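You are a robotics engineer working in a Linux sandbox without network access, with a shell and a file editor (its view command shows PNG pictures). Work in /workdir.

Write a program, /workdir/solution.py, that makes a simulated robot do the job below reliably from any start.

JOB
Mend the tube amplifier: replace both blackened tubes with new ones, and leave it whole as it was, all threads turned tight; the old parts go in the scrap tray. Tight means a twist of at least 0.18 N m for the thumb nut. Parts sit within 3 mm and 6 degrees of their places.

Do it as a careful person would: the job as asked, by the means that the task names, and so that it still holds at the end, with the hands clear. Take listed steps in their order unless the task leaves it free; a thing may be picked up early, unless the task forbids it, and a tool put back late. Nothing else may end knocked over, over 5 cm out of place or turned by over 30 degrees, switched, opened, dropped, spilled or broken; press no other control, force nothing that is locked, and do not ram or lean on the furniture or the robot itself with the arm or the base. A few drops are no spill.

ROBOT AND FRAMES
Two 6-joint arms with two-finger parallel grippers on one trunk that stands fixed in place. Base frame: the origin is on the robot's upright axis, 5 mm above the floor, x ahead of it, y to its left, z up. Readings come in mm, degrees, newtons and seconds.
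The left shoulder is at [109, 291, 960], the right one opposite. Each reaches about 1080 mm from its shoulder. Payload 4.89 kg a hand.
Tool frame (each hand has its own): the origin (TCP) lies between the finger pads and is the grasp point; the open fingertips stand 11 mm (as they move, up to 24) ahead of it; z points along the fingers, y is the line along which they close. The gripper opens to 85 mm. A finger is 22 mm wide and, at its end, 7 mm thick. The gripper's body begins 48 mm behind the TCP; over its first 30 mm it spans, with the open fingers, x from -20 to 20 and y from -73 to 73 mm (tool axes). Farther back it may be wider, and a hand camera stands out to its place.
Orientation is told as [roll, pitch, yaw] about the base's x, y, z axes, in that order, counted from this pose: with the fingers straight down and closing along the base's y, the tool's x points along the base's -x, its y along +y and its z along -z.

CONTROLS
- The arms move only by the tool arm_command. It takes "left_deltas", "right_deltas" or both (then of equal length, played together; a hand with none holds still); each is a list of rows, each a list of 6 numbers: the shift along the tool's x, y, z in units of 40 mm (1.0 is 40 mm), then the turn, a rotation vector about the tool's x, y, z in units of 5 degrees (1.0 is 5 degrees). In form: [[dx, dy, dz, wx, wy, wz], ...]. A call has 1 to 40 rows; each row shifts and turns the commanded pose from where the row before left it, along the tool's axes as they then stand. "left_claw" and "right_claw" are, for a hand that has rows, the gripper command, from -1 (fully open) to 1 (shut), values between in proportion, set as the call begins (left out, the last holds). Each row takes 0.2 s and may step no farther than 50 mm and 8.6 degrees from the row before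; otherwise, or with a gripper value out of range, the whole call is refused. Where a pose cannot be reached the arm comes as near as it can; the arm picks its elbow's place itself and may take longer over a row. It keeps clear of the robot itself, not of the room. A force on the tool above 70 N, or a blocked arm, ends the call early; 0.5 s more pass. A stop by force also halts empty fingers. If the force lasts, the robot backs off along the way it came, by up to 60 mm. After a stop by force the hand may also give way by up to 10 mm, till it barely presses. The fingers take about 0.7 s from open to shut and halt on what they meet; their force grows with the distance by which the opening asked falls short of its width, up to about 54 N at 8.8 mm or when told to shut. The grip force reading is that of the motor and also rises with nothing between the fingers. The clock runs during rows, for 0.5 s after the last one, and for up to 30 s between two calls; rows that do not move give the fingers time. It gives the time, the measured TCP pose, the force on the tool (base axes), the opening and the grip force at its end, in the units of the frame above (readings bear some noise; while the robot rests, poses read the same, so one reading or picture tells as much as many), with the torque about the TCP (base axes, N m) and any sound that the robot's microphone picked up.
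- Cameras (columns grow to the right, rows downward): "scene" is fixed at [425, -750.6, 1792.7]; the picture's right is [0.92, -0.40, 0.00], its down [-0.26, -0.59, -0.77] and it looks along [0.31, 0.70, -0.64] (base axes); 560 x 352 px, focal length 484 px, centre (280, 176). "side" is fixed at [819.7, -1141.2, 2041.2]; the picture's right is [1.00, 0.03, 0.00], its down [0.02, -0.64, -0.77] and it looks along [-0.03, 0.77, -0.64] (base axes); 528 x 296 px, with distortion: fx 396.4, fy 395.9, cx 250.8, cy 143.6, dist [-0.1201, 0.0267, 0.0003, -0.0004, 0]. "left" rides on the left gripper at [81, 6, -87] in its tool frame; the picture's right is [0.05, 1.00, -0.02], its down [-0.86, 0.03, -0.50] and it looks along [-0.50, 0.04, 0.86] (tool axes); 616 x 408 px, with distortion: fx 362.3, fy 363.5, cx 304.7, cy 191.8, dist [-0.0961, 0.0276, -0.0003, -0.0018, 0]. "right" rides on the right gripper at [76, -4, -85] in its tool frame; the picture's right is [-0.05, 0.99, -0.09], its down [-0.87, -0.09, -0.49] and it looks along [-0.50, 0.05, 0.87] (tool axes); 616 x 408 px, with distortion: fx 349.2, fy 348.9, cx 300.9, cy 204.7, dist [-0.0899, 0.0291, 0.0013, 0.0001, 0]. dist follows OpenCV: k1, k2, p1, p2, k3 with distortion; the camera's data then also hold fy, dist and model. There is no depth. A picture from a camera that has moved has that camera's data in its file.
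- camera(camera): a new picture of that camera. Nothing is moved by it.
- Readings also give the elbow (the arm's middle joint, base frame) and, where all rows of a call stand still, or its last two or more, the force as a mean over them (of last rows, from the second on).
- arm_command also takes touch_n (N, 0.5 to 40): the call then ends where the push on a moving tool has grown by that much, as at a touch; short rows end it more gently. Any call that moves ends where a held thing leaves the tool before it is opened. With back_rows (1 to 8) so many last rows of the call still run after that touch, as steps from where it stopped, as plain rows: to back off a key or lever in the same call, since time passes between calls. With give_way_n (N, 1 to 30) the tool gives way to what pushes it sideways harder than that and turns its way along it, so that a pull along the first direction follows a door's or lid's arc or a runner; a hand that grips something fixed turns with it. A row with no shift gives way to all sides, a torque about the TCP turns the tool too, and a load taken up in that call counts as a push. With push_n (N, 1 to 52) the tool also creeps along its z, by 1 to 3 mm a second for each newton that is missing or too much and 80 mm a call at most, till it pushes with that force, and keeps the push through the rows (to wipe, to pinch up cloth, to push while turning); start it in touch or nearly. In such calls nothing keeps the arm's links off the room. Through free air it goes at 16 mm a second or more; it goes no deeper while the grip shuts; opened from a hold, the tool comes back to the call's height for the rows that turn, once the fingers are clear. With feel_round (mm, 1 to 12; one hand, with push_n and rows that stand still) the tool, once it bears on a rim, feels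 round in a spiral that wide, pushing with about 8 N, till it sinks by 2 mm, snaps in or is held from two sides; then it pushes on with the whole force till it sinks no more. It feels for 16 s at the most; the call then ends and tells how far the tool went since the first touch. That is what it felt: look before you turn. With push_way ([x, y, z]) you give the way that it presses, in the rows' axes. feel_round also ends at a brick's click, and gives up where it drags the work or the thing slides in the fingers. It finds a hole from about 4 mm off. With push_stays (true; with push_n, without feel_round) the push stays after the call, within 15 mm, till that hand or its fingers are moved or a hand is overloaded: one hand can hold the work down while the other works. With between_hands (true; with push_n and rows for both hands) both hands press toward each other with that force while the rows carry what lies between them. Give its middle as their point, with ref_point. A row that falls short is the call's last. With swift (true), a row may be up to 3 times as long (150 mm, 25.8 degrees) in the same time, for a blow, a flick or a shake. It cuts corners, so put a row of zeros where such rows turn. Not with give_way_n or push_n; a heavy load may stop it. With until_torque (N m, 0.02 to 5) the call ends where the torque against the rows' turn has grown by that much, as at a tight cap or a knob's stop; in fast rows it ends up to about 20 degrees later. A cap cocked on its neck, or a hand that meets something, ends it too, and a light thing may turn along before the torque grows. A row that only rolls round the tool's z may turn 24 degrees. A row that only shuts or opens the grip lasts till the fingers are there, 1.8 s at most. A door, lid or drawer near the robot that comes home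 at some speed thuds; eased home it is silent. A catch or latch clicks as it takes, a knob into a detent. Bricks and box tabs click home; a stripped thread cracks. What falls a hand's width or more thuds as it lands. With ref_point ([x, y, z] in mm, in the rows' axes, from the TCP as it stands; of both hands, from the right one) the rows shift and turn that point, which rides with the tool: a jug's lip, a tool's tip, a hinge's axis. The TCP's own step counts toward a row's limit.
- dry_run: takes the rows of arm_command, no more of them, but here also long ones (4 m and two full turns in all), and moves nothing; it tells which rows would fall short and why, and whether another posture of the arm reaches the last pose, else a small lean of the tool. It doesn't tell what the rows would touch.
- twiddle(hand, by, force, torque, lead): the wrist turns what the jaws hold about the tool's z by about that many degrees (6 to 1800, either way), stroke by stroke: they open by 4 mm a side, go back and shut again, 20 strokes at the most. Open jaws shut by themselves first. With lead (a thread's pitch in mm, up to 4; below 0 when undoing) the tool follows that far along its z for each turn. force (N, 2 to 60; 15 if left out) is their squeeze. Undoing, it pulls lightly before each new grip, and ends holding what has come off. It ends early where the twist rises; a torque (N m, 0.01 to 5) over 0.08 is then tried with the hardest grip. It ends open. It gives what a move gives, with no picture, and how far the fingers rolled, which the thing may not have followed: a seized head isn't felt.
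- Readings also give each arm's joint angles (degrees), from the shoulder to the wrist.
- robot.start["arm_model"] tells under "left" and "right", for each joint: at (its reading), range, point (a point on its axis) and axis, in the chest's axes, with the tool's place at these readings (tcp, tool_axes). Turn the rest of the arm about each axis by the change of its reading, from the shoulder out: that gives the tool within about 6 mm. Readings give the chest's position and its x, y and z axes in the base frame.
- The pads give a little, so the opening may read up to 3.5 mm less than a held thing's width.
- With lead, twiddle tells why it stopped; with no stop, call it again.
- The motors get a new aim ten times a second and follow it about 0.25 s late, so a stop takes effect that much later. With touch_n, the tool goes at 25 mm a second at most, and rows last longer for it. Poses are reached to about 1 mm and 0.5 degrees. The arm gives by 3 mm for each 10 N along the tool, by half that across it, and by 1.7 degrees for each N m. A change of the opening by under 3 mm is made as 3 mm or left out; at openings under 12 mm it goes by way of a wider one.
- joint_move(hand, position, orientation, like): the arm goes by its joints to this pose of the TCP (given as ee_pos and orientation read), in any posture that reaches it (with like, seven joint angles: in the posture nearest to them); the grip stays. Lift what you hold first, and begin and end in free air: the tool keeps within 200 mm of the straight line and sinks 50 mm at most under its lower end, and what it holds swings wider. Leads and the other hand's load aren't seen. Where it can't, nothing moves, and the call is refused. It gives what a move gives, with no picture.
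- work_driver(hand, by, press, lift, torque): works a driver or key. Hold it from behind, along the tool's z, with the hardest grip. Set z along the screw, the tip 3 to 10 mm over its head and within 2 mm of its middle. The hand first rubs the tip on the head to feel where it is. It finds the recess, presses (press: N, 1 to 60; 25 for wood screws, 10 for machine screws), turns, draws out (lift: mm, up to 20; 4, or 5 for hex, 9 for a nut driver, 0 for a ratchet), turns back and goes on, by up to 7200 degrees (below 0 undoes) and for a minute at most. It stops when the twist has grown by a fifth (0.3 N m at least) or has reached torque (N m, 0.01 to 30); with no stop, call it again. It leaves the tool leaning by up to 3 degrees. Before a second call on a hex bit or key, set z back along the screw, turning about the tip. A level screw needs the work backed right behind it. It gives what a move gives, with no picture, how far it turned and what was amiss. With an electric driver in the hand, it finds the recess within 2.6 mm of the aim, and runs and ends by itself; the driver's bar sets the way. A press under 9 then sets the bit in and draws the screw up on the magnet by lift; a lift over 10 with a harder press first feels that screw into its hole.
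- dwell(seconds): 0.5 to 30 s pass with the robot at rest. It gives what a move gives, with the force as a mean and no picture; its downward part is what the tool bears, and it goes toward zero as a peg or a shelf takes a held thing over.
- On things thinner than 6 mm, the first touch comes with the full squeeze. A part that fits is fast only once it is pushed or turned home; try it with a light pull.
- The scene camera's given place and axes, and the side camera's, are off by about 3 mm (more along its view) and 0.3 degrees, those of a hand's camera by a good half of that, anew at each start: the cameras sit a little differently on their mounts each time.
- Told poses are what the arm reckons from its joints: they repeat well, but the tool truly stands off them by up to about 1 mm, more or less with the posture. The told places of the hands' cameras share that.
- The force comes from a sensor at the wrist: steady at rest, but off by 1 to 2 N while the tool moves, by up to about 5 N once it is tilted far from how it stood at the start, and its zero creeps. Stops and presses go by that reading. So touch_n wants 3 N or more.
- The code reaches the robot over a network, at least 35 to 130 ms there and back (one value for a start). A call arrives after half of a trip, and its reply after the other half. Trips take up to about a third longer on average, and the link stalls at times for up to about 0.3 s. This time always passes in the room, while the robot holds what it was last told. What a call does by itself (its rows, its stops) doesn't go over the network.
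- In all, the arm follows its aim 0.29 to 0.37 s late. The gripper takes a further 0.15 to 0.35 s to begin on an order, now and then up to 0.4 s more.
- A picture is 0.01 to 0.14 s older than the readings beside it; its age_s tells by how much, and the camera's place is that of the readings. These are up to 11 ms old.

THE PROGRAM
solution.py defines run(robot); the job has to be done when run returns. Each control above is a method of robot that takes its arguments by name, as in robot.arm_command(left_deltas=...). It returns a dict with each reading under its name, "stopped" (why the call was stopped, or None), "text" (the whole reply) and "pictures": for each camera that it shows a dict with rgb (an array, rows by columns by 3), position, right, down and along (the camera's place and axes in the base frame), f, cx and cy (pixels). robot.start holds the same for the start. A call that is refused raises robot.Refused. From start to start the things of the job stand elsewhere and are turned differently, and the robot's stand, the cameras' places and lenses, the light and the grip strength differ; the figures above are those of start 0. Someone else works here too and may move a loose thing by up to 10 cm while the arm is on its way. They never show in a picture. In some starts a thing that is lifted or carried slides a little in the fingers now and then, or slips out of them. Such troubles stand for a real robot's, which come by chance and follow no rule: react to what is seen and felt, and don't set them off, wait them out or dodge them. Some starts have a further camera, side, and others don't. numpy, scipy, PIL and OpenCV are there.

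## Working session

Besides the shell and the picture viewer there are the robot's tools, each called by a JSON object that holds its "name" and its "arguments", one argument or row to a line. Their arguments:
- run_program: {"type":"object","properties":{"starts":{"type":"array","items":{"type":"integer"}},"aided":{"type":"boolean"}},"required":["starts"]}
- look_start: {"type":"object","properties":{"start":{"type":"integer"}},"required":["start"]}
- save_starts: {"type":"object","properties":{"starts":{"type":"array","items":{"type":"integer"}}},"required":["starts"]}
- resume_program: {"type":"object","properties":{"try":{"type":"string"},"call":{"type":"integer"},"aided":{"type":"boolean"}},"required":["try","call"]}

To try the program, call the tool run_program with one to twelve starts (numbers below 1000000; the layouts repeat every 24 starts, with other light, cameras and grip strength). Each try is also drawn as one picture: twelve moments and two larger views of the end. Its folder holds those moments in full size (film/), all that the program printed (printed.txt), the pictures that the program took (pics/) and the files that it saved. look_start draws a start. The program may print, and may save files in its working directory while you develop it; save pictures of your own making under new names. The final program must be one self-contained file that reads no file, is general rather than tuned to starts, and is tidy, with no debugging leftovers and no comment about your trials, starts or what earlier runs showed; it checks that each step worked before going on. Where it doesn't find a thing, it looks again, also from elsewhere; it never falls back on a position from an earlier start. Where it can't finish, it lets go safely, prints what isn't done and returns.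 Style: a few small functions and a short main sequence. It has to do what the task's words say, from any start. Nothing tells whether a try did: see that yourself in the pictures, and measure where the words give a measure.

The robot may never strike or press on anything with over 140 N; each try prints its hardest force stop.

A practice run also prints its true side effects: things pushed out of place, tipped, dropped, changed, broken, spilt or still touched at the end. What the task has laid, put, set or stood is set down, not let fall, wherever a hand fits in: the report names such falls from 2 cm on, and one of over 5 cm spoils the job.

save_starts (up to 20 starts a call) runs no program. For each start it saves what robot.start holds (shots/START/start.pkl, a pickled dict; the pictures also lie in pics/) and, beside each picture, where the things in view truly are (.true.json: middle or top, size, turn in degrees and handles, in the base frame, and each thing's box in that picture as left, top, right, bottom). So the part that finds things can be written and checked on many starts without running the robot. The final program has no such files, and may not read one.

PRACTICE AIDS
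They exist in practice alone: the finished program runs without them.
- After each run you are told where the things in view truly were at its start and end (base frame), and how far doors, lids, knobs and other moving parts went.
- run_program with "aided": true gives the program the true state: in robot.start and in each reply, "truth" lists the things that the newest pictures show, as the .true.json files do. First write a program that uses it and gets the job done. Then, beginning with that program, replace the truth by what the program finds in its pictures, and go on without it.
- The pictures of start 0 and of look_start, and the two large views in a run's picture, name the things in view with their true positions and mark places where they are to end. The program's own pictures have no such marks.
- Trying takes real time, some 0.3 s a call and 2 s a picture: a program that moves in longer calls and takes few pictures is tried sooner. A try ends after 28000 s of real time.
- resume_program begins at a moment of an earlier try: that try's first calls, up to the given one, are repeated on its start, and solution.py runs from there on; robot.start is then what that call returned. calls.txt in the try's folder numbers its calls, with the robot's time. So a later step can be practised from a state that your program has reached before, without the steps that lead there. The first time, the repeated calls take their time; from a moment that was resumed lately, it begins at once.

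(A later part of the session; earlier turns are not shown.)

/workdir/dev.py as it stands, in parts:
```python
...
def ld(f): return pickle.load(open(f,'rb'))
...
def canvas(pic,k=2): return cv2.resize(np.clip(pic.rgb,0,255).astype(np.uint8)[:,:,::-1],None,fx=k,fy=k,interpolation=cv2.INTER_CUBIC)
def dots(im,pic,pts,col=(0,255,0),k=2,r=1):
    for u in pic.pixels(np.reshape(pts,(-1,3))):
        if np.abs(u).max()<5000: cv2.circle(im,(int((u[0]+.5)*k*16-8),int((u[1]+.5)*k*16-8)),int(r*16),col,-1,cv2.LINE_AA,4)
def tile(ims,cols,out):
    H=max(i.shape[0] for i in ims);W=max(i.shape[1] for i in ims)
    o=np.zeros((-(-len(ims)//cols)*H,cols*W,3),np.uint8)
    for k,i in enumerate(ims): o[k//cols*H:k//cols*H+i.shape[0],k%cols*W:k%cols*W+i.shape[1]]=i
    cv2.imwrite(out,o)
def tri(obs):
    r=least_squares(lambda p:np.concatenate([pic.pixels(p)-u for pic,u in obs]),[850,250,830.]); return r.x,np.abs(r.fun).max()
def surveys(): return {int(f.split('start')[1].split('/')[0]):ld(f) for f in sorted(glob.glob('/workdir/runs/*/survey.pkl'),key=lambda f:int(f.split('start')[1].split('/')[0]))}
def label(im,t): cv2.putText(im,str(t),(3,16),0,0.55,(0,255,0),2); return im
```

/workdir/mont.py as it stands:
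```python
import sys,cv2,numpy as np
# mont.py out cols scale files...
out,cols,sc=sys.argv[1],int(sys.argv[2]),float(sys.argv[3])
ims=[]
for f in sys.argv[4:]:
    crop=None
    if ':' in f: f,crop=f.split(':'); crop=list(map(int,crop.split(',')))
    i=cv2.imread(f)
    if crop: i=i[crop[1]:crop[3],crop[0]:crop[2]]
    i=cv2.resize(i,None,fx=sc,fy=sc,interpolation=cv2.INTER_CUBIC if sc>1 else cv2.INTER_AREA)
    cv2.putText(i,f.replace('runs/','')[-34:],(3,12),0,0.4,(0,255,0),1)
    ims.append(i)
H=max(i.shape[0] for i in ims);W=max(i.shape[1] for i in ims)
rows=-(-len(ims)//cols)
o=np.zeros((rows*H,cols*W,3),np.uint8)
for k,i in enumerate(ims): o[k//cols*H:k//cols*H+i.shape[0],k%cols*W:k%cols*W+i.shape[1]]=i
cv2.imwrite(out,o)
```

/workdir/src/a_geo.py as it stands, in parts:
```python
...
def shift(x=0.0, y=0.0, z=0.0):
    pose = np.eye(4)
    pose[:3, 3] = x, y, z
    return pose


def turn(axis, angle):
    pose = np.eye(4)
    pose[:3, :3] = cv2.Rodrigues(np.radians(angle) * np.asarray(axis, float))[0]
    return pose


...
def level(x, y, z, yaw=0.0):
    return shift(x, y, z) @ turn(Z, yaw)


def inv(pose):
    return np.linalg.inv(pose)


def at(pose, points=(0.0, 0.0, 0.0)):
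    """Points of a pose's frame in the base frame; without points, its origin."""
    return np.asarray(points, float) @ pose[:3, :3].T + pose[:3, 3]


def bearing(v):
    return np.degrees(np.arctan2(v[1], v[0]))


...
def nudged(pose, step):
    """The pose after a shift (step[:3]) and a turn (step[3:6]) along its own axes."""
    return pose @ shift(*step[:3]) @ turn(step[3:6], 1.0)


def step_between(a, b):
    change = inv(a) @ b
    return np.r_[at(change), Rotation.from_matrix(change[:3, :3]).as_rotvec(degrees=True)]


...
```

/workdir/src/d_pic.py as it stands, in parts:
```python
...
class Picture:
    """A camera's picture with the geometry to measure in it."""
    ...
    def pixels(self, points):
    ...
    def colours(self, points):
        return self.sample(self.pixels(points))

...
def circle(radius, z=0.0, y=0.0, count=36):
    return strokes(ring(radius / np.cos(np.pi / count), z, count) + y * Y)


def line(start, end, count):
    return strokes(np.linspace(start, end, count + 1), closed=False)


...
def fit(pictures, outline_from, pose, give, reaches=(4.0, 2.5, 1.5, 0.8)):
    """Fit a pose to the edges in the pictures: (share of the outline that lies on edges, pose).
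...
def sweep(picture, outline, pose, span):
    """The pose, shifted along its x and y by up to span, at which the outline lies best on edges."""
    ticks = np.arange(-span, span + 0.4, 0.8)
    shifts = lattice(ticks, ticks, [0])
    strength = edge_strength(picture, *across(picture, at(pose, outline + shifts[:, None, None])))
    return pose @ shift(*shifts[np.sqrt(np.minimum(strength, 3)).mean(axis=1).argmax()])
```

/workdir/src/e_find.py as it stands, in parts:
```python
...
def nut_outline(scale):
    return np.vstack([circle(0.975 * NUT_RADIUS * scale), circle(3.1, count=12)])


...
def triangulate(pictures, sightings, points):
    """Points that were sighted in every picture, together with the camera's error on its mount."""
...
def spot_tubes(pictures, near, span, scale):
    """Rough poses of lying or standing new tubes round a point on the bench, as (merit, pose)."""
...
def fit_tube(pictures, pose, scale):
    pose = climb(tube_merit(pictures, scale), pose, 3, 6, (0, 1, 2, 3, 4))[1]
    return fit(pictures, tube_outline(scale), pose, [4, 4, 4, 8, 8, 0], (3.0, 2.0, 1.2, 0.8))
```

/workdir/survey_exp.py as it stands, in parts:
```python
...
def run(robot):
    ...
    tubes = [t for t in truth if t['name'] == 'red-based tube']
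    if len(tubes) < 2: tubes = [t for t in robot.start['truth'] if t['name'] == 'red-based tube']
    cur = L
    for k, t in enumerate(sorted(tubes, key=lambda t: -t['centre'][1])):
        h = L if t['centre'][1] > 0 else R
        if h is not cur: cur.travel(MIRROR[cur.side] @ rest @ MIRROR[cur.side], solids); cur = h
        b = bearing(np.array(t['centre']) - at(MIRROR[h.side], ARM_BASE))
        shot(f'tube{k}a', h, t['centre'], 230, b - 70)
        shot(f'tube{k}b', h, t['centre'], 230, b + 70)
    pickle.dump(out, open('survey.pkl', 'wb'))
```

View /workdir/v/a.png

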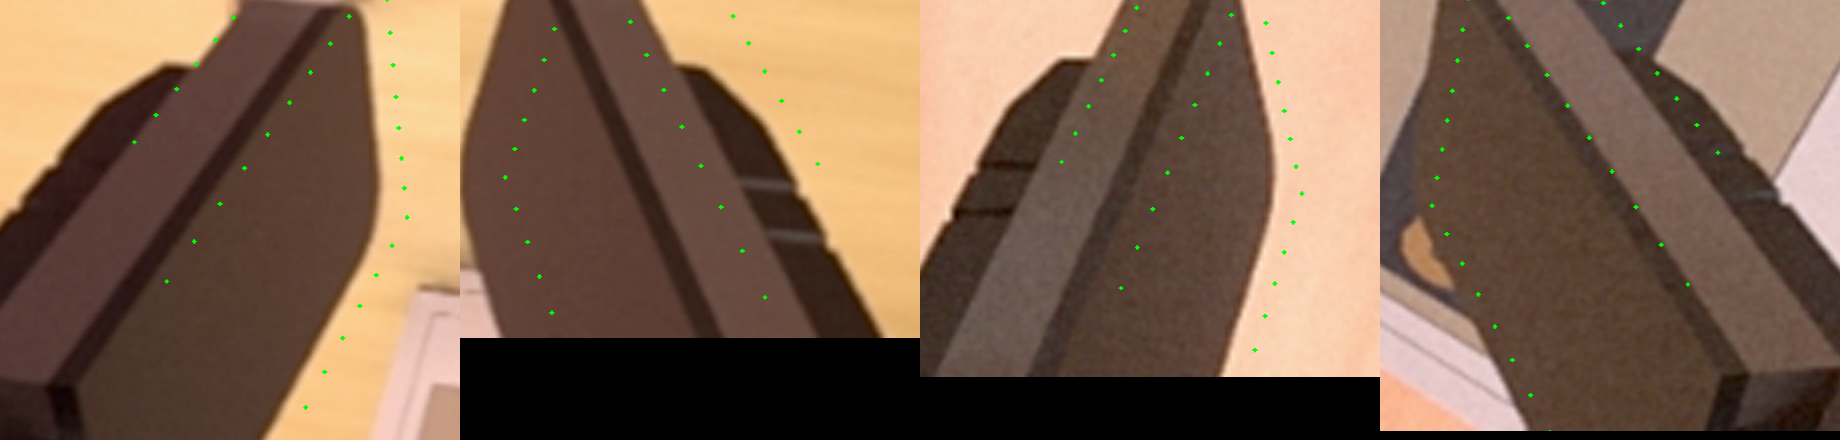

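```bash
cd /workdir && cat > t5.py <<'EOF'
from dev import *
S=surveys()
def pads(w=85.3,tip=11,a=11,th=7.6):
    o=[]
    for k in (-1,1):
        y=k*w/2
        o+=[line((-a,y,tip-28),(-a,y,tip-6),10),line((-7,y,tip),(7,y,tip),10),line((a-1,y+2*k,tip-.8),(a-1,y+6.5*k,tip-.8),5),line((a,y+th*k,tip-4),(a,y+th*k,tip-10),5)]
    return np.vstack(o)
def finger_fit(P,tools):
    # all pictures put in the tool frame
    for p,t in zip(P,tools): p.pose=inv(t)@p.told
    o=pads()
    best=max((fit(P,lambda e:o,sweep(p,o,np.eye(4),5),[3,3,4,0,0,0],(2,1,.6)) for p in P[:2]),key=lambda f:f[0])
    return best
LE={};ims=[]
for s,d in S.items():
    for side in ('left','right'):
        tags=[t for t in d if not t.startswith('truth') and d[t]['side']==side]
        if not tags: continue
        each=[finger_fit([Picture(d[t])],[d[t]['tool']]) for t in tags]
        P=[Picture(d[t]) for t in tags]
        sh,pose=finger_fit(P,[d[t]['tool'] for t in tags])
        print(s,side,f'{sh:.2f}',at(pose),np.std([at(e[1]) for e in each],0),f'{min(e[0] for e in each):.2f}')
        LE[s,side]=np.r_[-P[0].pose[:3,:3].T@at(pose),0,0,0]
        if s in (13,14) and side=='left':
            p=P[0];k=4;im=canvas(p,k);dots(im,p,at(pose,pads()),k=k,r=1.5)
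            for sg in (-1,1):
                u=p.pixels(np.array([0,sg*45,2.]))*k
                x,y=max(0,int(u[0])-200),int(u[1])-240
                ims.append(im[y:y+480,x:x+400])
tile(ims,4,'v/a.png')
print(np.mean(list(LE.values()),0),np.std(list(LE.values()),0))
pickle.dump(LE,open('le.pkl','wb'))
EOF
python t5.py
```

```text
1 left 0.57 [-2.17 -2.87 -0.85] [0.25 0.22 0.28] 0.50
2 left 0.65 [-0.25 -0.81 -2.68] [1.49 1.79 1.84] 0.57
2 right 0.62 [-5.01  0.48  1.26] [0.09 0.25 0.21] 0.62
4 left 0.56 [-0.66 -2.34  0.47] [0.35 0.26 0.35] 0.53
4 right 0.72 [-1.01 -2.92  1.2 ] [0.46 0.11 0.17] 0.65
5 left 0.71 [-0.94  0.16  0.91] [0.24 0.31 0.22] 0.67
5 right 0.67 [-1.8   0.6  -2.42] [0.06 0.14 0.22] 0.75
6 left 0.60 [-1.15 -2.49 -1.68] [0.21 0.2  0.27] 0.58
9 left 0.59 [-0.9   0.92 -1.88] [1.6  0.85 1.6 ] 0.50
9 right 0.64 [-2.03 -1.7  -1.07] [0.09 0.14 0.04] 0.50
11 left 0.66 [-1.1  -1.88  0.98] [0.45 0.22 0.18] 0.67
11 right 0.58 [-2.41 -0.99 -1.14] [0.16 0.21 0.22] 0.58
13 left 0.57 [-4.01 -2.75  2.37] [0.22 0.23 0.23] 0.53
14 left 0.57 [-0.63 -1.75  0.88] [0.27 0.21 0.43] 0.55
17 left 0.67 [-2.79 -1.72 -0.15] [0.14 0.25 0.15] 0.72
17 right 0.60 [ 0.65  0.19 -1.45] [0.56 0.26 0.34] 0.67
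18 left 0.61 [-0.04 -0.91 -1.28] [0.28 0.23 0.38] 0.65
18 right 0.63 [-2.34 -1.49 -3.01] [1.79 1.95 1.96] 0.58
19 left 0.66 [-0.93 -0.51  0.67] [0.28 0.12 0.28] 0.65
19 right 0.46 [-4.72  1.34 -0.68] [0.14 2.39 0.27] 0.57
[ 1.12 -1.75 -0.29  0.    0.    0.  ] [1.27 1.27 1.65 0.   0.   0.  ]
```

View /workdir/v/a.png

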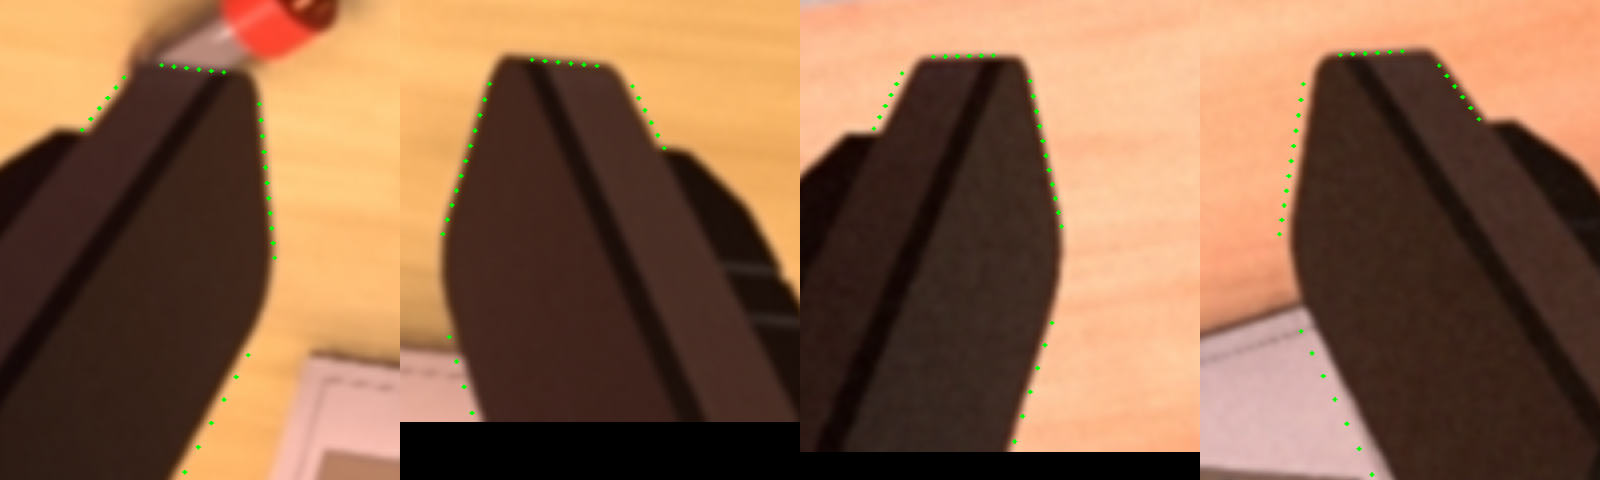

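```bash
cd /workdir && cat > t4.py <<'EOF'
from dev import *
LE=ld('le.pkl')
def nut_in(picture, near, span):
    best=[]
    for size in (0.93,1.0,1.07):
        o=nut_outline(size)
        pose = sweep(picture, o, level(*near), span)
        best.append(fit([picture], lambda eye: nut_outline(size)[:36], pose, [15, 15, 15, 0, 0, 0], (2.0, 1.2)))
    return max(best,key=lambda f:f[0])
ims=[];out={}
for s,d in surveys().items():
    T=d['truth0'][0]; N=np.array([t['centre'][:2]+[t['foot_top_z'][1]] for t in d['truth0'] if t['name']=='thumb nut'])
    tags=['amp','nut0','nut1','nut2']
    P=[Picture(d[t]) for t in tags]
    F=[[nut_in(p,q,6) for q in N] for p in P]
    sight=[[p.pixels(at(f[1])) for f in ff] for p,ff in zip(P,F)]
    if s in (1,13,14):
        for p,ff in zip(P,F):
            for f in ff:
                im=canvas(p,3);dots(im,p,at(f[1],nut_outline(1)),k=3);u=(p.pixels(at(f[1]))*3).astype(int)
                ims.append(label(im[max(0,u[1]-110):u[1]+110,max(0,u[0]-110):u[0]+110].copy(),f'{f[0]:.2f}'))
    x,le,e=triangulate(P,sight,N)
    # lens error as apparent shift of the fingertips
    tool=d['amp']['tool']; q=at(tool,[0,0,5]); app=at(inv(tool)@P[0].told@inv(P[0].pose),q)-[0,0,5]
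    fg=-(inv(tool)@P[0].told)[:3,:3]@LE[s,'left'][:3]
    out[s]=(tags,sight,N)
    print(s,f'{min(f[0] for ff in F for f in ff):.2f} {e:.1f}',(x-N).round(1).ravel(),app,fg-app,f"{np.linalg.norm(x[0]-x[1])/121:.3f} {T['size'][0]/157:.3f}")
tile(ims,8,'v/a.png'); pickle.dump(out,open('sight.pkl','wb'))
EOF
python t4.py
```

```text
1 1.00 2.2 [-0.8  0.1  1.5  0.3  0.2  1.4] [-1.53 -2.81  0.55] [-0.64 -0.06 -1.4 ] 0.964 0.975
2 0.92 1.1 [-0.5  0.2  3.2 -0.4 -0.1  2.5] [ 0.41 -0.69  0.23] [-0.66 -0.12 -2.91] 0.956 0.962
4 0.83 1.9 [-0.5 -0.  -2.   0.3 -0.4 -1.5] [-0.42 -2.49  0.53] [-0.24  0.15 -0.06] 1.029 1.032
5 0.78 0.7 [ 0.4 -0.6 -0.8  0.4  0.2 -0.1] [ 0.08  0.19 -0.2 ] [-1.02 -0.04  1.11] 1.002 1.013
6 1.00 1.9 [-0.7 -0.3  1.5 -0.1  0.1  1.2] [-0.58 -2.5   0.44] [-0.57  0.01 -2.12] 0.990 0.994
9 0.69 0.8 [-0.2  0.1  0.9  0.7 -0.2  0.8] [-0.51  0.79  0.18] [-0.39  0.13 -2.06] 1.003 1.006
11 1.00 1.3 [ 0.2 -0.3  0.6 -0.5  0.1  0.7] [-0.76 -1.97  1.62] [-0.34  0.09 -0.65] 0.950 0.955
13 0.92 2.2 [-0.3 -0.  -1.1 -0.1  0.2 -1.8] [-3.29 -2.91  1.71] [-0.72  0.16  0.66] 0.953 0.962
14 0.75 1.2 [ 0.4 -0.6 -3.  -0.2 -1.3 -3. ] [ 0.28 -1.67 -0.2 ] [-0.91 -0.08  1.07] 1.018 1.019
17 1.00 1.4 [-0.2  0.4 -1.6 -0.2 -0.1 -2. ] [-2.02 -1.73  1.09] [-0.77  0.01 -1.24] 0.957 0.962
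18 0.64 0.8 [0.8 0.1 1.2 0.  0.9 0.7] [ 0.75 -0.73 -0.53] [-0.79 -0.17 -0.75] 0.950 0.962
19 0.97 2.2 [-0.4 -0.2  1.2 -0.7  1.4  1.6] [-0.03 -0.4   0.41] [-0.9  -0.11  0.26] 0.963 0.981
```

View /workdir/v/a.png

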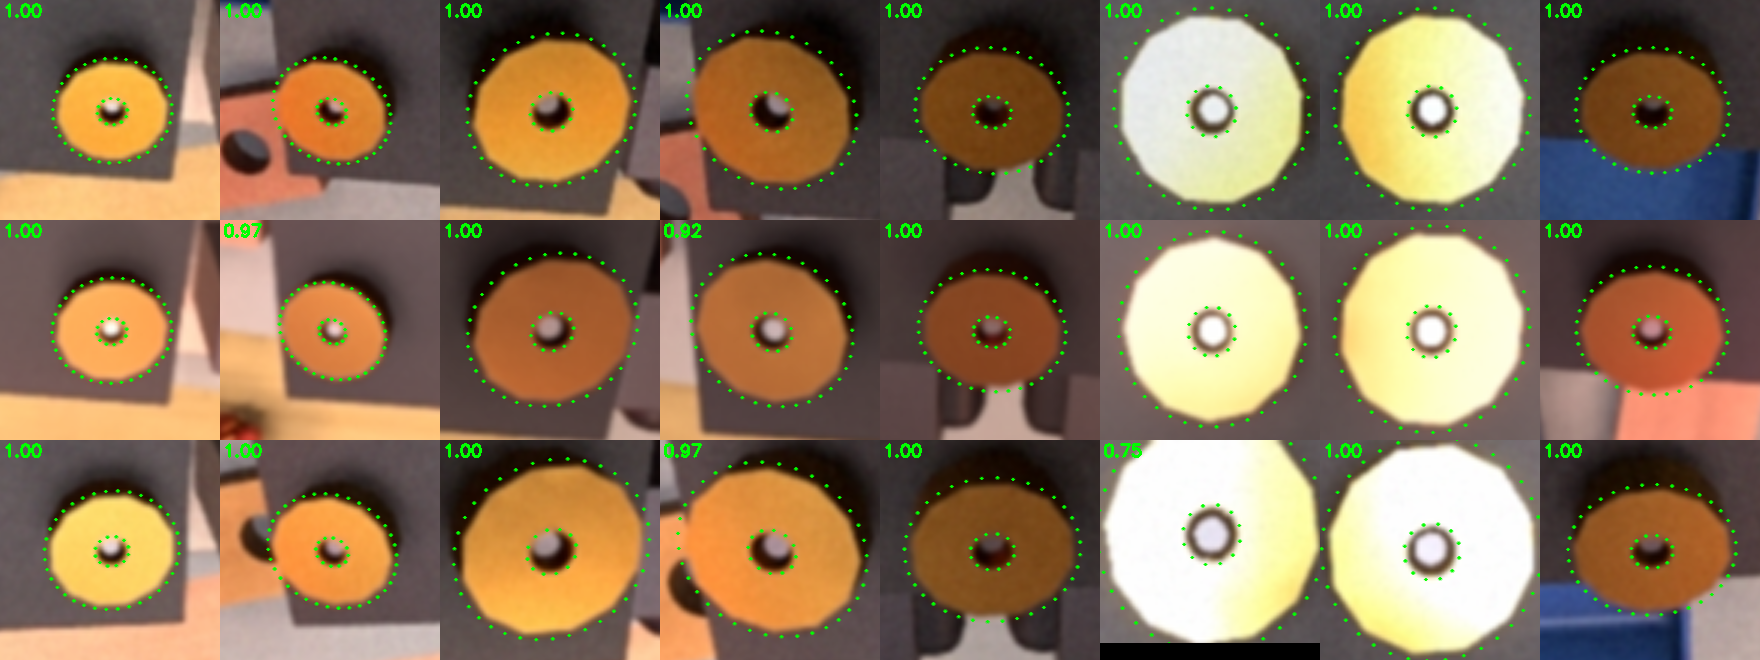

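```bash
cd /workdir && cat > t6.py <<'EOF'
from dev import *
S=surveys(); SI=ld('sight.pkl')
usual=np.array([1.3,1.3,2.0,.15,.15,.15]); G={}
acc=[[],[],[],[]]
for s,(tags,sight,N) in SI.items():
    d=S[s]; P=[Picture(d[t]) for t in tags]; M=P[0].matrix.copy()
    def mis(v,ff):
        for p in P:
            p.pose=nudged(p.told,v[6:12]*usual); p.matrix=M.copy(); p.matrix[[0,1],[0,1]]*=1+v[12]*ff
        x=v[:6].reshape(2,3)
        return np.r_[np.ravel(np.subtract([p.pixels(x) for p in P],sight))/.3,v[6:],(x-N).ravel()/.8]
    r1=least_squares(mis,np.r_[N.ravel(),np.zeros(7)],args=(.01,))
    r=least_squares(mis,np.r_[N.ravel(),np.zeros(7)],args=(0,))
    G[s]=r.x[6:12]*usual
    print(s,G[s],(r.x[:6]-N.ravel()).round(1),f'{2*r.cost:.1f} | f {r1.x[12]:.2f}% {2*r1.cost:.1f}')
    for t in d:
        if t.startswith('truth') or d[t]['side']!='left': continue
        p=Picture(d[t],G[s]); u=np.arange(-20,20,.1); z=np.arange(20,-30,-.1)
        U,ZZ=np.meshgrid(u,z)
        for i,k in enumerate((-1,1)):
            acc[i].append(p.colours(at(d[t]['tool'],np.stack([U,U*0+k*42.65,ZZ],-1))).astype(np.float16))
            acc[2+i].append(p.colours(at(d[t]['tool'],np.stack([U*0+11,k*(U+42.65),ZZ],-1))).astype(np.float16))
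ims=[]
for a in acc:
    tot=sum(np.nan_to_num(x.astype(np.float32)) for x in a)/np.maximum(1,sum(np.isfinite(x).astype(np.float32) for x in a))
    im=np.clip(tot*1.3,0,255).astype(np.uint8)[:,:,::-1].copy()
    for g in range(0,500,50):
        for h in range(0,400,50): cv2.circle(im,(h,g),1,(0,255,0) if (g,h)!=(200,200) else (0,0,255),-1)
    ims.append(im)
tile(ims,4,'v/a.png'); pickle.dump(G,open('gold.pkl','wb'))
EOF
python t6.py
```

```text
1 [ 2.63 -1.41 -0.24  0.03  0.16  0.04] [-0.7  0.2  0.1  0.2  0.   0. ] 8.4 | f 0.13% 8.3
2 [ 0.47 -0.88  1.77 -0.12  0.06 -0.09] [-0.5  0.3  0.6 -0.4 -0.3 -0.1] 6.5 | f 0.15% 6.4
4 [ 2.34 -0.04 -1.44 -0.21  0.06 -0.09] [-0.5 -0.2 -0.4  0.2 -0.3  0.1] 9.6 | f -0.28% 9.4
5 [-0.24  0.3  -0.36  0.06  0.02  0.07] [ 0.4 -0.5 -0.4  0.4  0.1  0.3] 5.0 | f -0.25% 4.8
6 [ 2.36 -0.67  0.01  0.08  0.08  0.02] [-0.7 -0.2  0.2 -0.1 -0.  -0.1] 8.0 | f -0.15% 8.0
9 [-0.66 -0.58  0.3   0.04 -0.08  0.03] [-0.1  0.1  0.1  0.7 -0.2  0. ] 4.2 | f 0.03% 4.2
11 [ 1.6  -0.48 -1.68 -0.09  0.12 -0.07] [ 0.2 -0.2 -0.  -0.4 -0.   0.1] 9.1 | f 0.07% 9.1
13 [ 2.7  -1.55 -3.84 -0.03  0.14  0.02] [-0.2 -0.1  0.2 -0.2  0.2 -0.4] 14.1 | f -0.33% 13.8
14 [ 1.6   1.14 -1.39  0.01  0.08  0.01] [ 0.3 -0.8 -0.2 -0.2 -0.9 -0.1] 8.6 | f 0.28% 8.3
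17 [ 1.82 -1.   -2.54 -0.1   0.   -0.06] [-0.2  0.2  0.1 -0.2  0.1 -0.3] 7.1 | f -0.21% 7.0
18 [0.73 0.35 1.02 0.16 0.02 0.05] [ 0.8  0.2  0.3 -0.   0.7 -0.2] 6.6 | f 0.19% 6.5
19 [-0.09 -0.09 -0.2   0.11  0.25  0.13] [-0.5  0.1 -0.1 -0.5  1.1  0.2] 32.6 | f 0.00% 32.6
```

View /workdir/v/a.png

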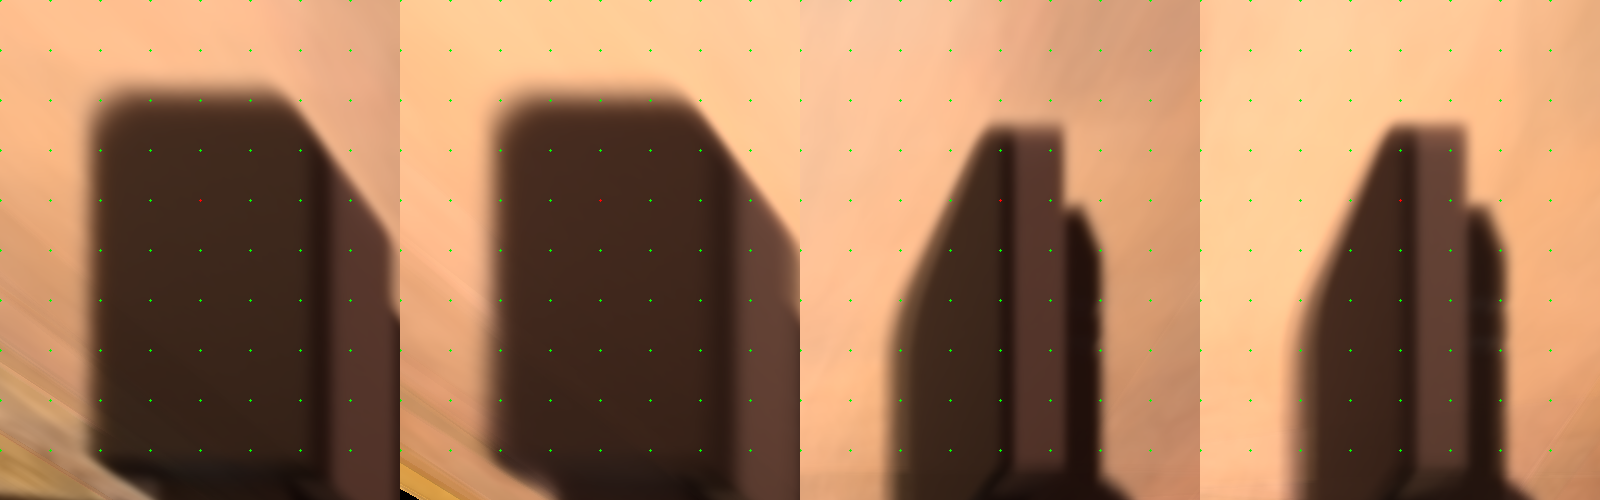

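```bash
cd /workdir
cat > t5.py <<'EOF'
from dev import *
S=surveys(); SI=ld('sight.pkl'); G=ld('gold.pkl')
PADS=np.vstack([line(np.multiply(a,(1,k,1)),np.multiply(b,(1,k,1)),n) for k in (-1,1) for a,b,n in (
   ((-10.8,42.65,-20),(-10.8,42.65,4),10),((-6,42.65,10.8),(6,42.65,10.8),10),((11,43,7.7),(11,48,7.7),8),((11,49.15,1),(11,49.15,6.5),5))])
def finger_fit(P,tools):
    for p,t in zip(P,tools): p.pose=inv(t)@p.told
    return max((fit(P,lambda e:PADS,sweep(p,PADS,shift(z=z),6),[5,5,5,0,0,0.2],(1.5,1,.6)) for p in P[:1] for z in (-3,0,3)),key=lambda f:f[0])
LE={}
for s,d in S.items():
    for side in ('left','right'):
        tags=[t for t in d if not t.startswith('truth') and d[t]['side']==side]
        if not tags: continue
        each=[finger_fit([Picture(d[t])],[d[t]['tool']]) for t in tags]
        P=[Picture(d[t]) for t in tags]
        sh,pose=finger_fit(P,[d[t]['tool'] for t in tags])
        LE[s,side]=step_between(P[0].pose,inv(pose)@P[0].pose)
        o=''
        if side=='left':
            tg,sight,N=SI[s]; Q=[Picture(d[t],LE[s,side]) for t in tg]
            x=[tri([(q,u[i]) for q,u in list(zip(Q,sight))[1:]]) for i in (0,1)]
            o=f"{(LE[s,side]-G[s])[:3].round(1)} {np.ravel([x[i][0]-N[i] for i in (0,1)]).round(1)} {max(x[0][1],x[1][1]):.1f}"
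        print(s,side,f'{sh:.2f}',np.std([at(e[1]) for e in each],0),f'{min(e[0] for e in each):.2f}',o)
pickle.dump(LE,open('le.pkl','wb'))
EOF
python t5.py
```

```text
1 left 0.81 [0.22 0.21 0.29] 0.86 [ 0.4 -0.   0.1] [-0.7 -0.   0.5  0.1  0.1  0.5] 0.7
2 left 0.91 [0.2  0.27 0.25] 1.00 [0.1 0.2 0.8] [-0.5  0.2  0.3 -0.4 -0.1 -0.4] 0.2
2 right 0.85 [0.12 0.24 0.25] 0.97 
4 left 0.83 [0.28 0.24 0.37] 0.94 [0.2 0.2 0.5] [-0.3 -0.  -1.5  0.1 -0.5 -1. ] 0.3
4 right 0.91 [0.37 0.09 0.18] 1.00 
5 left 0.89 [0.18 0.3  0.22] 0.94 [ 0.1 -0.  -0.8] [ 0.4 -0.3 -0.3  0.4 -0.1  0.4] 0.3
5 right 0.91 [0.04 0.2  0.2 ] 0.91 
6 left 0.87 [0.16 0.2  0.25] 0.88 [ 0.2 -0.3  1.1] [-0.6 -0.5  0.1 -0.3  0.2 -0.2] 0.6
9 left 0.77 [0.19 0.3  0.53] 0.91 [-0.1 -0.3  1.2] [-0.  -0.4  0.2  0.5  0.1  0. ] 0.7
9 right 0.90 [0.13 0.09 0.05] 0.91 
11 left 0.96 [0.16 0.22 0.21] 1.00 [0.  0.2 0. ] [ 0.2 -0.2 -0.3 -0.4 -0.2 -0.1] 0.7
11 right 0.82 [0.13 0.22 0.26] 0.85 
13 left 0.74 [0.21 0.22 0.21] 0.79 [ 0.3 -0.1 -0.1] [-0.   0.  -0.5 -0.  -0.1 -1. ] 1.1
14 left 0.76 [0.18 0.2  0.39] 0.80 [ 0.3 -0.5  0.8] [ 0.4 -0.8 -1.5 -0.3 -1.1 -1.4] 0.3
17 left 0.86 [0.15 0.24 0.15] 0.94 [-0.6 -0.8  1.7] [-0.4  0.5 -2.7  0.1 -0.2 -3.2] 0.3
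17 right 0.93 [0.25 0.23 0.34] 0.97 
18 left 0.88 [0.14 0.26 0.36] 0.92 [ 0.2 -0.6 -0.2] [ 0.8  0.4 -0.1 -0.   0.6 -0.5] 0.3
18 right 0.94 [0.19 0.16 0.29] 0.98 
19 left 0.91 [0.26 0.12 0.26] 0.92 [ 0.7 -0.4 -1.1] [-0.6  0.4 -0.8 -0.3  0.7 -0.1] 0.9
19 right 0.43 [0.2  0.56 0.44] 0.56 
```

```bash
cd /workdir && ls runs/006_start0 runs/008_start0 runs/005_start0 && cat > t6.py <<'EOF'
from dev import *
S=surveys(); LE=ld('le.pkl'); ims=[]
for s,d in S.items():
    print(s,[t['size'] for t in d['truth0'] if t['name'] in('scrap tray','tube cage','red-based tube')])
    tubes=sorted([t for t in d['truth0'] if t['name']=='red-based tube'],key=lambda t:-t['centre'][1])
    for k,t in enumerate(tubes):
        tag=f'tube{k}a'
        if tag not in d: continue
        p=Picture(d[tag],LE[s,d[tag]['side']]); u=p.pixels(np.array(t['centre']))
        im=cv2.getRectSubPix(np.asarray(d[tag]['rgb'])[:,:,::-1].copy(),(170,170),tuple(map(float,u)))
        ims.append(label(cv2.resize(im,None,fx=1.4,fy=1.4,interpolation=cv2.INTER_CUBIC),f'{s} {k}'))
tile(ims,8,'v/a.png')
EOF
python t6.py
```

```text
runs/005_start0:
c0.pkl
c0.png
c1.pkl
c1.png
calls.txt
film
film.png
front.pkl
front.png
pics
printed.txt
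solution.py
top.pkl
top.png

runs/006_start0:
base.pkl
base.png
base2.pkl
base2.png
calls.txt
film
film.png
o0.pkl
o0.png
o1.pkl
o1.png
og0.pkl
og0.png
og1.pkl
og1.png
pics
printed.txt
r0.pkl
r0.png
r1.pkl
r1.png
r2.pkl
r2.png
sock-73.pkl
sock-73.png
sock17.pkl
sock17.png
sockn.pkl
sockn.png
solution.py
tray0.pkl
tray0.png
tray1.pkl
tray1.png

runs/008_start0:
calls.txt
film
film.png
holder.pkl
holder.png
holder2.pkl
holder2.png
holder3.pkl
holder3.png
pics
printed.txt
r0.pkl
r0.png
r1.pkl
r1.png
r2.pkl
r2.png
solution.py
1 [[153.0, 53.0, 102.0], [30.0, 30.0, 85.0], [30.0, 30.0, 85.0], [125.0, 98.0]]
2 [[151.0, 52.0, 101.0], [30.0, 30.0, 84.0], [30.0, 30.0, 84.0], [126.0, 107.0]]
4 [[162.0, 56.0, 108.0], [32.0, 32.0, 90.0], [32.0, 32.0, 90.0], [118.0, 100.0]]
5 [[159.0, 55.0, 106.0], [31.0, 31.0, 88.0], [31.0, 31.0, 88.0], [111.0, 101.0]]
6 [[156.0, 54.0, 104.0], [31.0, 31.0, 87.0], [31.0, 31.0, 87.0], [112.0, 96.0]]
9 [[158.0, 55.0, 105.0], [31.0, 31.0, 88.0], [31.0, 31.0, 88.0], [115.0, 96.0]]
11 [[150.0, 52.0, 100.0], [30.0, 30.0, 83.0], [30.0, 30.0, 83.0], [111.0, 103.0]]
13 [[151.0, 52.0, 100.0], [30.0, 30.0, 84.0], [30.0, 30.0, 84.0], [112.0, 107.0], [121.0, 118.0, 32.0]]
14 [[160.0, 55.0, 106.0], [32.0, 32.0, 89.0], [32.0, 32.0, 89.0], [128.0, 104.0]]
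17 [[151.0, 52.0, 101.0], [30.0, 30.0, 84.0], [30.0, 30.0, 84.0], [122.0, 105.0], [132.0, 116.0, 29.0]]
18 [[151.0, 52.0, 101.0], [30.0, 30.0, 84.0], [30.0, 30.0, 84.0], [113.0, 102.0], [122.0, 113.0, 28.0]]
19 [[154.0, 53.0, 103.0], [30.0, 30.0, 86.0], [30.0, 30.0, 86.0], [128.0, 99.0], [138.0, 109.0, 31.0]]
```

View /workdir/v/a.png

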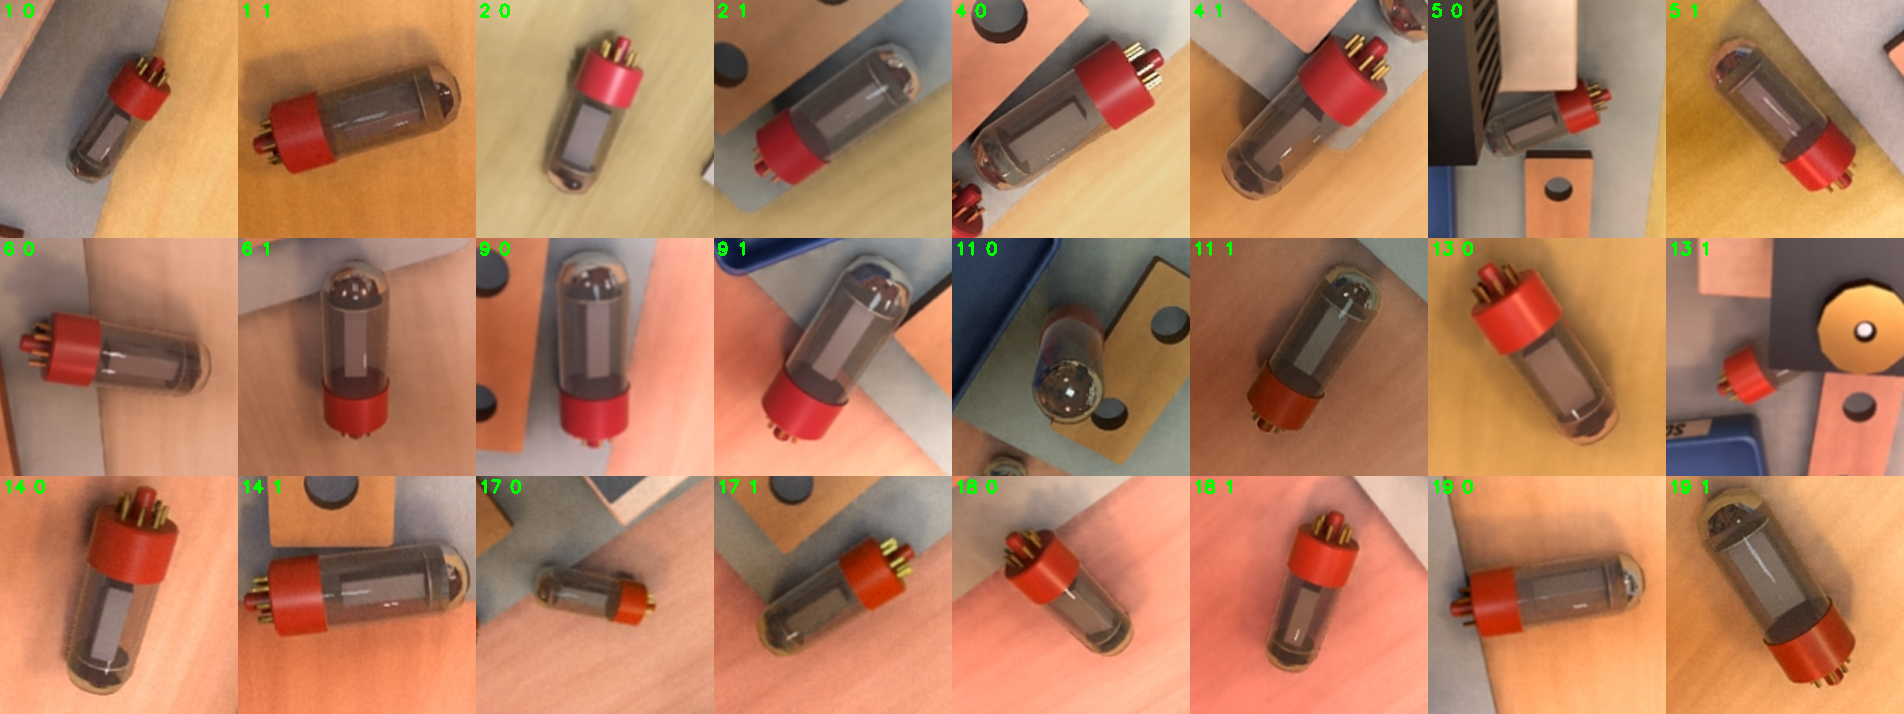

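```bash
cd /workdir && cat > t7.py <<'EOF'
from dev import *
import time
S=surveys(); LE=ld('le.pkl'); ims=[]; acc=[]; out={}
for s,d in S.items():
    sc=d['truth0'][0]['size'][0]/157
    tubes=sorted([t for t in d['truth0'] if t['name']=='red-based tube'],key=lambda t:-t['centre'][1])
    for k,t in enumerate(tubes):
        P=[Picture(d[g],LE[s,d[g]['side']]) for g in (f'tube{k}a',f'tube{k}b') if g in d]
        t1=min([x for x in d['truth1'] if x['name']=='red-based tube']+[t],key=lambda x:np.linalg.norm(np.subtract(x['centre'],t['centre']))+(20 if x is t else 0))
        c=np.array(t1['centre']); t0=time.time()
        F=spot_tubes(P,np.r_[c[:2],d['truth0'][0]['foot_top_z'][1]-158*sc],60,sc)
        m,pose=min(F[:2],key=lambda f:np.linalg.norm(at(f[1],[0,0,31])-c))
        sh,pose=fit_tube(P,pose,sc); out[s,k]=pose
        print(s,k,len(P),np.round([f[0] for f in F[:3]],1),f'{m:.1f} {sh:.2f}',(at(pose,[0,0,31.5*sc])-c).round(1),round(np.degrees(np.arccos(pose[2,2]))),t1['tilt'],round(time.time()-t0,1))
        if t['tilt']>60 and sh>.6:
          for p in P:
            e=at(inv(pose),at(p.pose))
            if abs(e[2]-30)>0.2*np.hypot(*e[:2]): continue
            U,ZZ=np.meshgrid(np.arange(-25,25,.125),np.arange(85,-20,-.125))
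            acc.append(p.colours(at(pose@turn(Z,bearing(e)),np.stack([U*0,U,ZZ],-1)*sc)))
tot=np.nanmean(acc,0); print(len(acc))
for a in [tot]+acc[:3]:
    im=np.clip(np.nan_to_num(a),0,255).astype(np.uint8)[:,:,::-1].copy()
    for g in range(0,840,40):
        for h in range(0,400,40): cv2.circle(im,(h,g),1,(0,255,0) if (g,h)!=(680,200) else (255,255,255),-1)
    ims.append(im)
tile(ims,4,'v/a.png'); pickle.dump(out,open('tubes.pkl','wb'))
EOF
python t7.py; python mont.py v/b.png 3 1 runs/006_start0/{r0,r2,sock-73,sock17,og0}.png runs/005_start0/c1.png
```

```text
1 0 2 [1.2 0.2] 1.2 0.80 [ 0.2  0.3 -1.2] 94 91 0.9
1 1 2 [1.5] 1.5 0.73 [ 0.2  0.1 -0.8] 92 91 0.5
2 0 2 [1.2 0.5] 1.2 0.56 [-2.8  0.8  1.6] 91 91 0.6
2 1 2 [1.1 0.5 0.4] 1.1 0.32 [-5.7 -6.6 -7.3] 116 91 1.4
4 0 2 [1.1 1.  0.3] 1.0 0.63 [ 0.   0.2 -0.3] 91 91 1.8
4 1 2 [1.1 0.4 0.4] 1.1 0.85 [ 0.5 -0.8  0.1] 91 94 1.6
5 0 2 [1.  0.4 0.4] 1.0 0.91 [-0.2 -0.3 -1.6] 92 91 1.3
5 1 2 [1.3 0.5 0.4] 1.3 0.76 [ 0.7 -0.2 -0.7] 92 91 1.1
6 0 2 [1.1 0.5] 1.1 0.65 [-0.6  0.1 -3.7] 105 103 0.9
6 1 2 [1.2 0.3] 1.2 0.66 [-0.1 -1.1 -2. ] 85 83 0.8
9 0 2 [1.1 0.6 0.6] 1.1 0.34 [-5.8 -4.6  0.4] 86 91 1.4
9 1 2 [0.9 0.5 0.5] 0.9 0.27 [-0.4 -8.2 -6.9] 118 90 1.8
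11 0 2 [0.6 0.4 0.4] 0.6 0.76 [ 1.4 -0.  -3.5] 1 0 1.4
11 1 2 [1.  0.4 0.4] 1.0 0.59 [-0.7 -0.5  3.2] 89 91 1.4
13 0 2 [1.2] 1.2 0.69 [-0.7  0.9 -3. ] 94 91 0.5
13 1 2 [1.1 0.5 0.3] 1.1 0.51 [ -1.4 -25.7  23.3] 9 91 1.7
14 0 2 [1.2 0.4 0.3] 1.2 0.55 [-1.9  0.7  1.5] 91 91 1.0
14 1 2 [0.9 0.4 0.4] 0.9 0.78 [-1.   0.  -0.8] 95 91 1.8
17 0 2 [1.2 0.4 0.4] 1.2 0.55 [ 3.1  5.3 -8.4] 98 83 1.2
17 1 2 [1.1 0.5 0.4] 1.1 0.76 [ 0.5 -0.3  0.8] 88 91 1.6
18 0 2 [1.1 0.5] 1.1 0.60 [-0.2 -0.7 -2.5] 102 100 0.9
18 1 2 [1.3 0.4 0.2] 1.3 0.74 [ 0.5  0.8 -1.8] 94 91 1.4
19 0 2 [1.2 0.4 0.4] 1.2 0.65 [-0.8  0.4 -1.8] 95 91 1.3
19 1 2 [1.3 0.2] 1.3 0.61 [ 1.6 -1.6  1.5] 88 91 0.7
10
```

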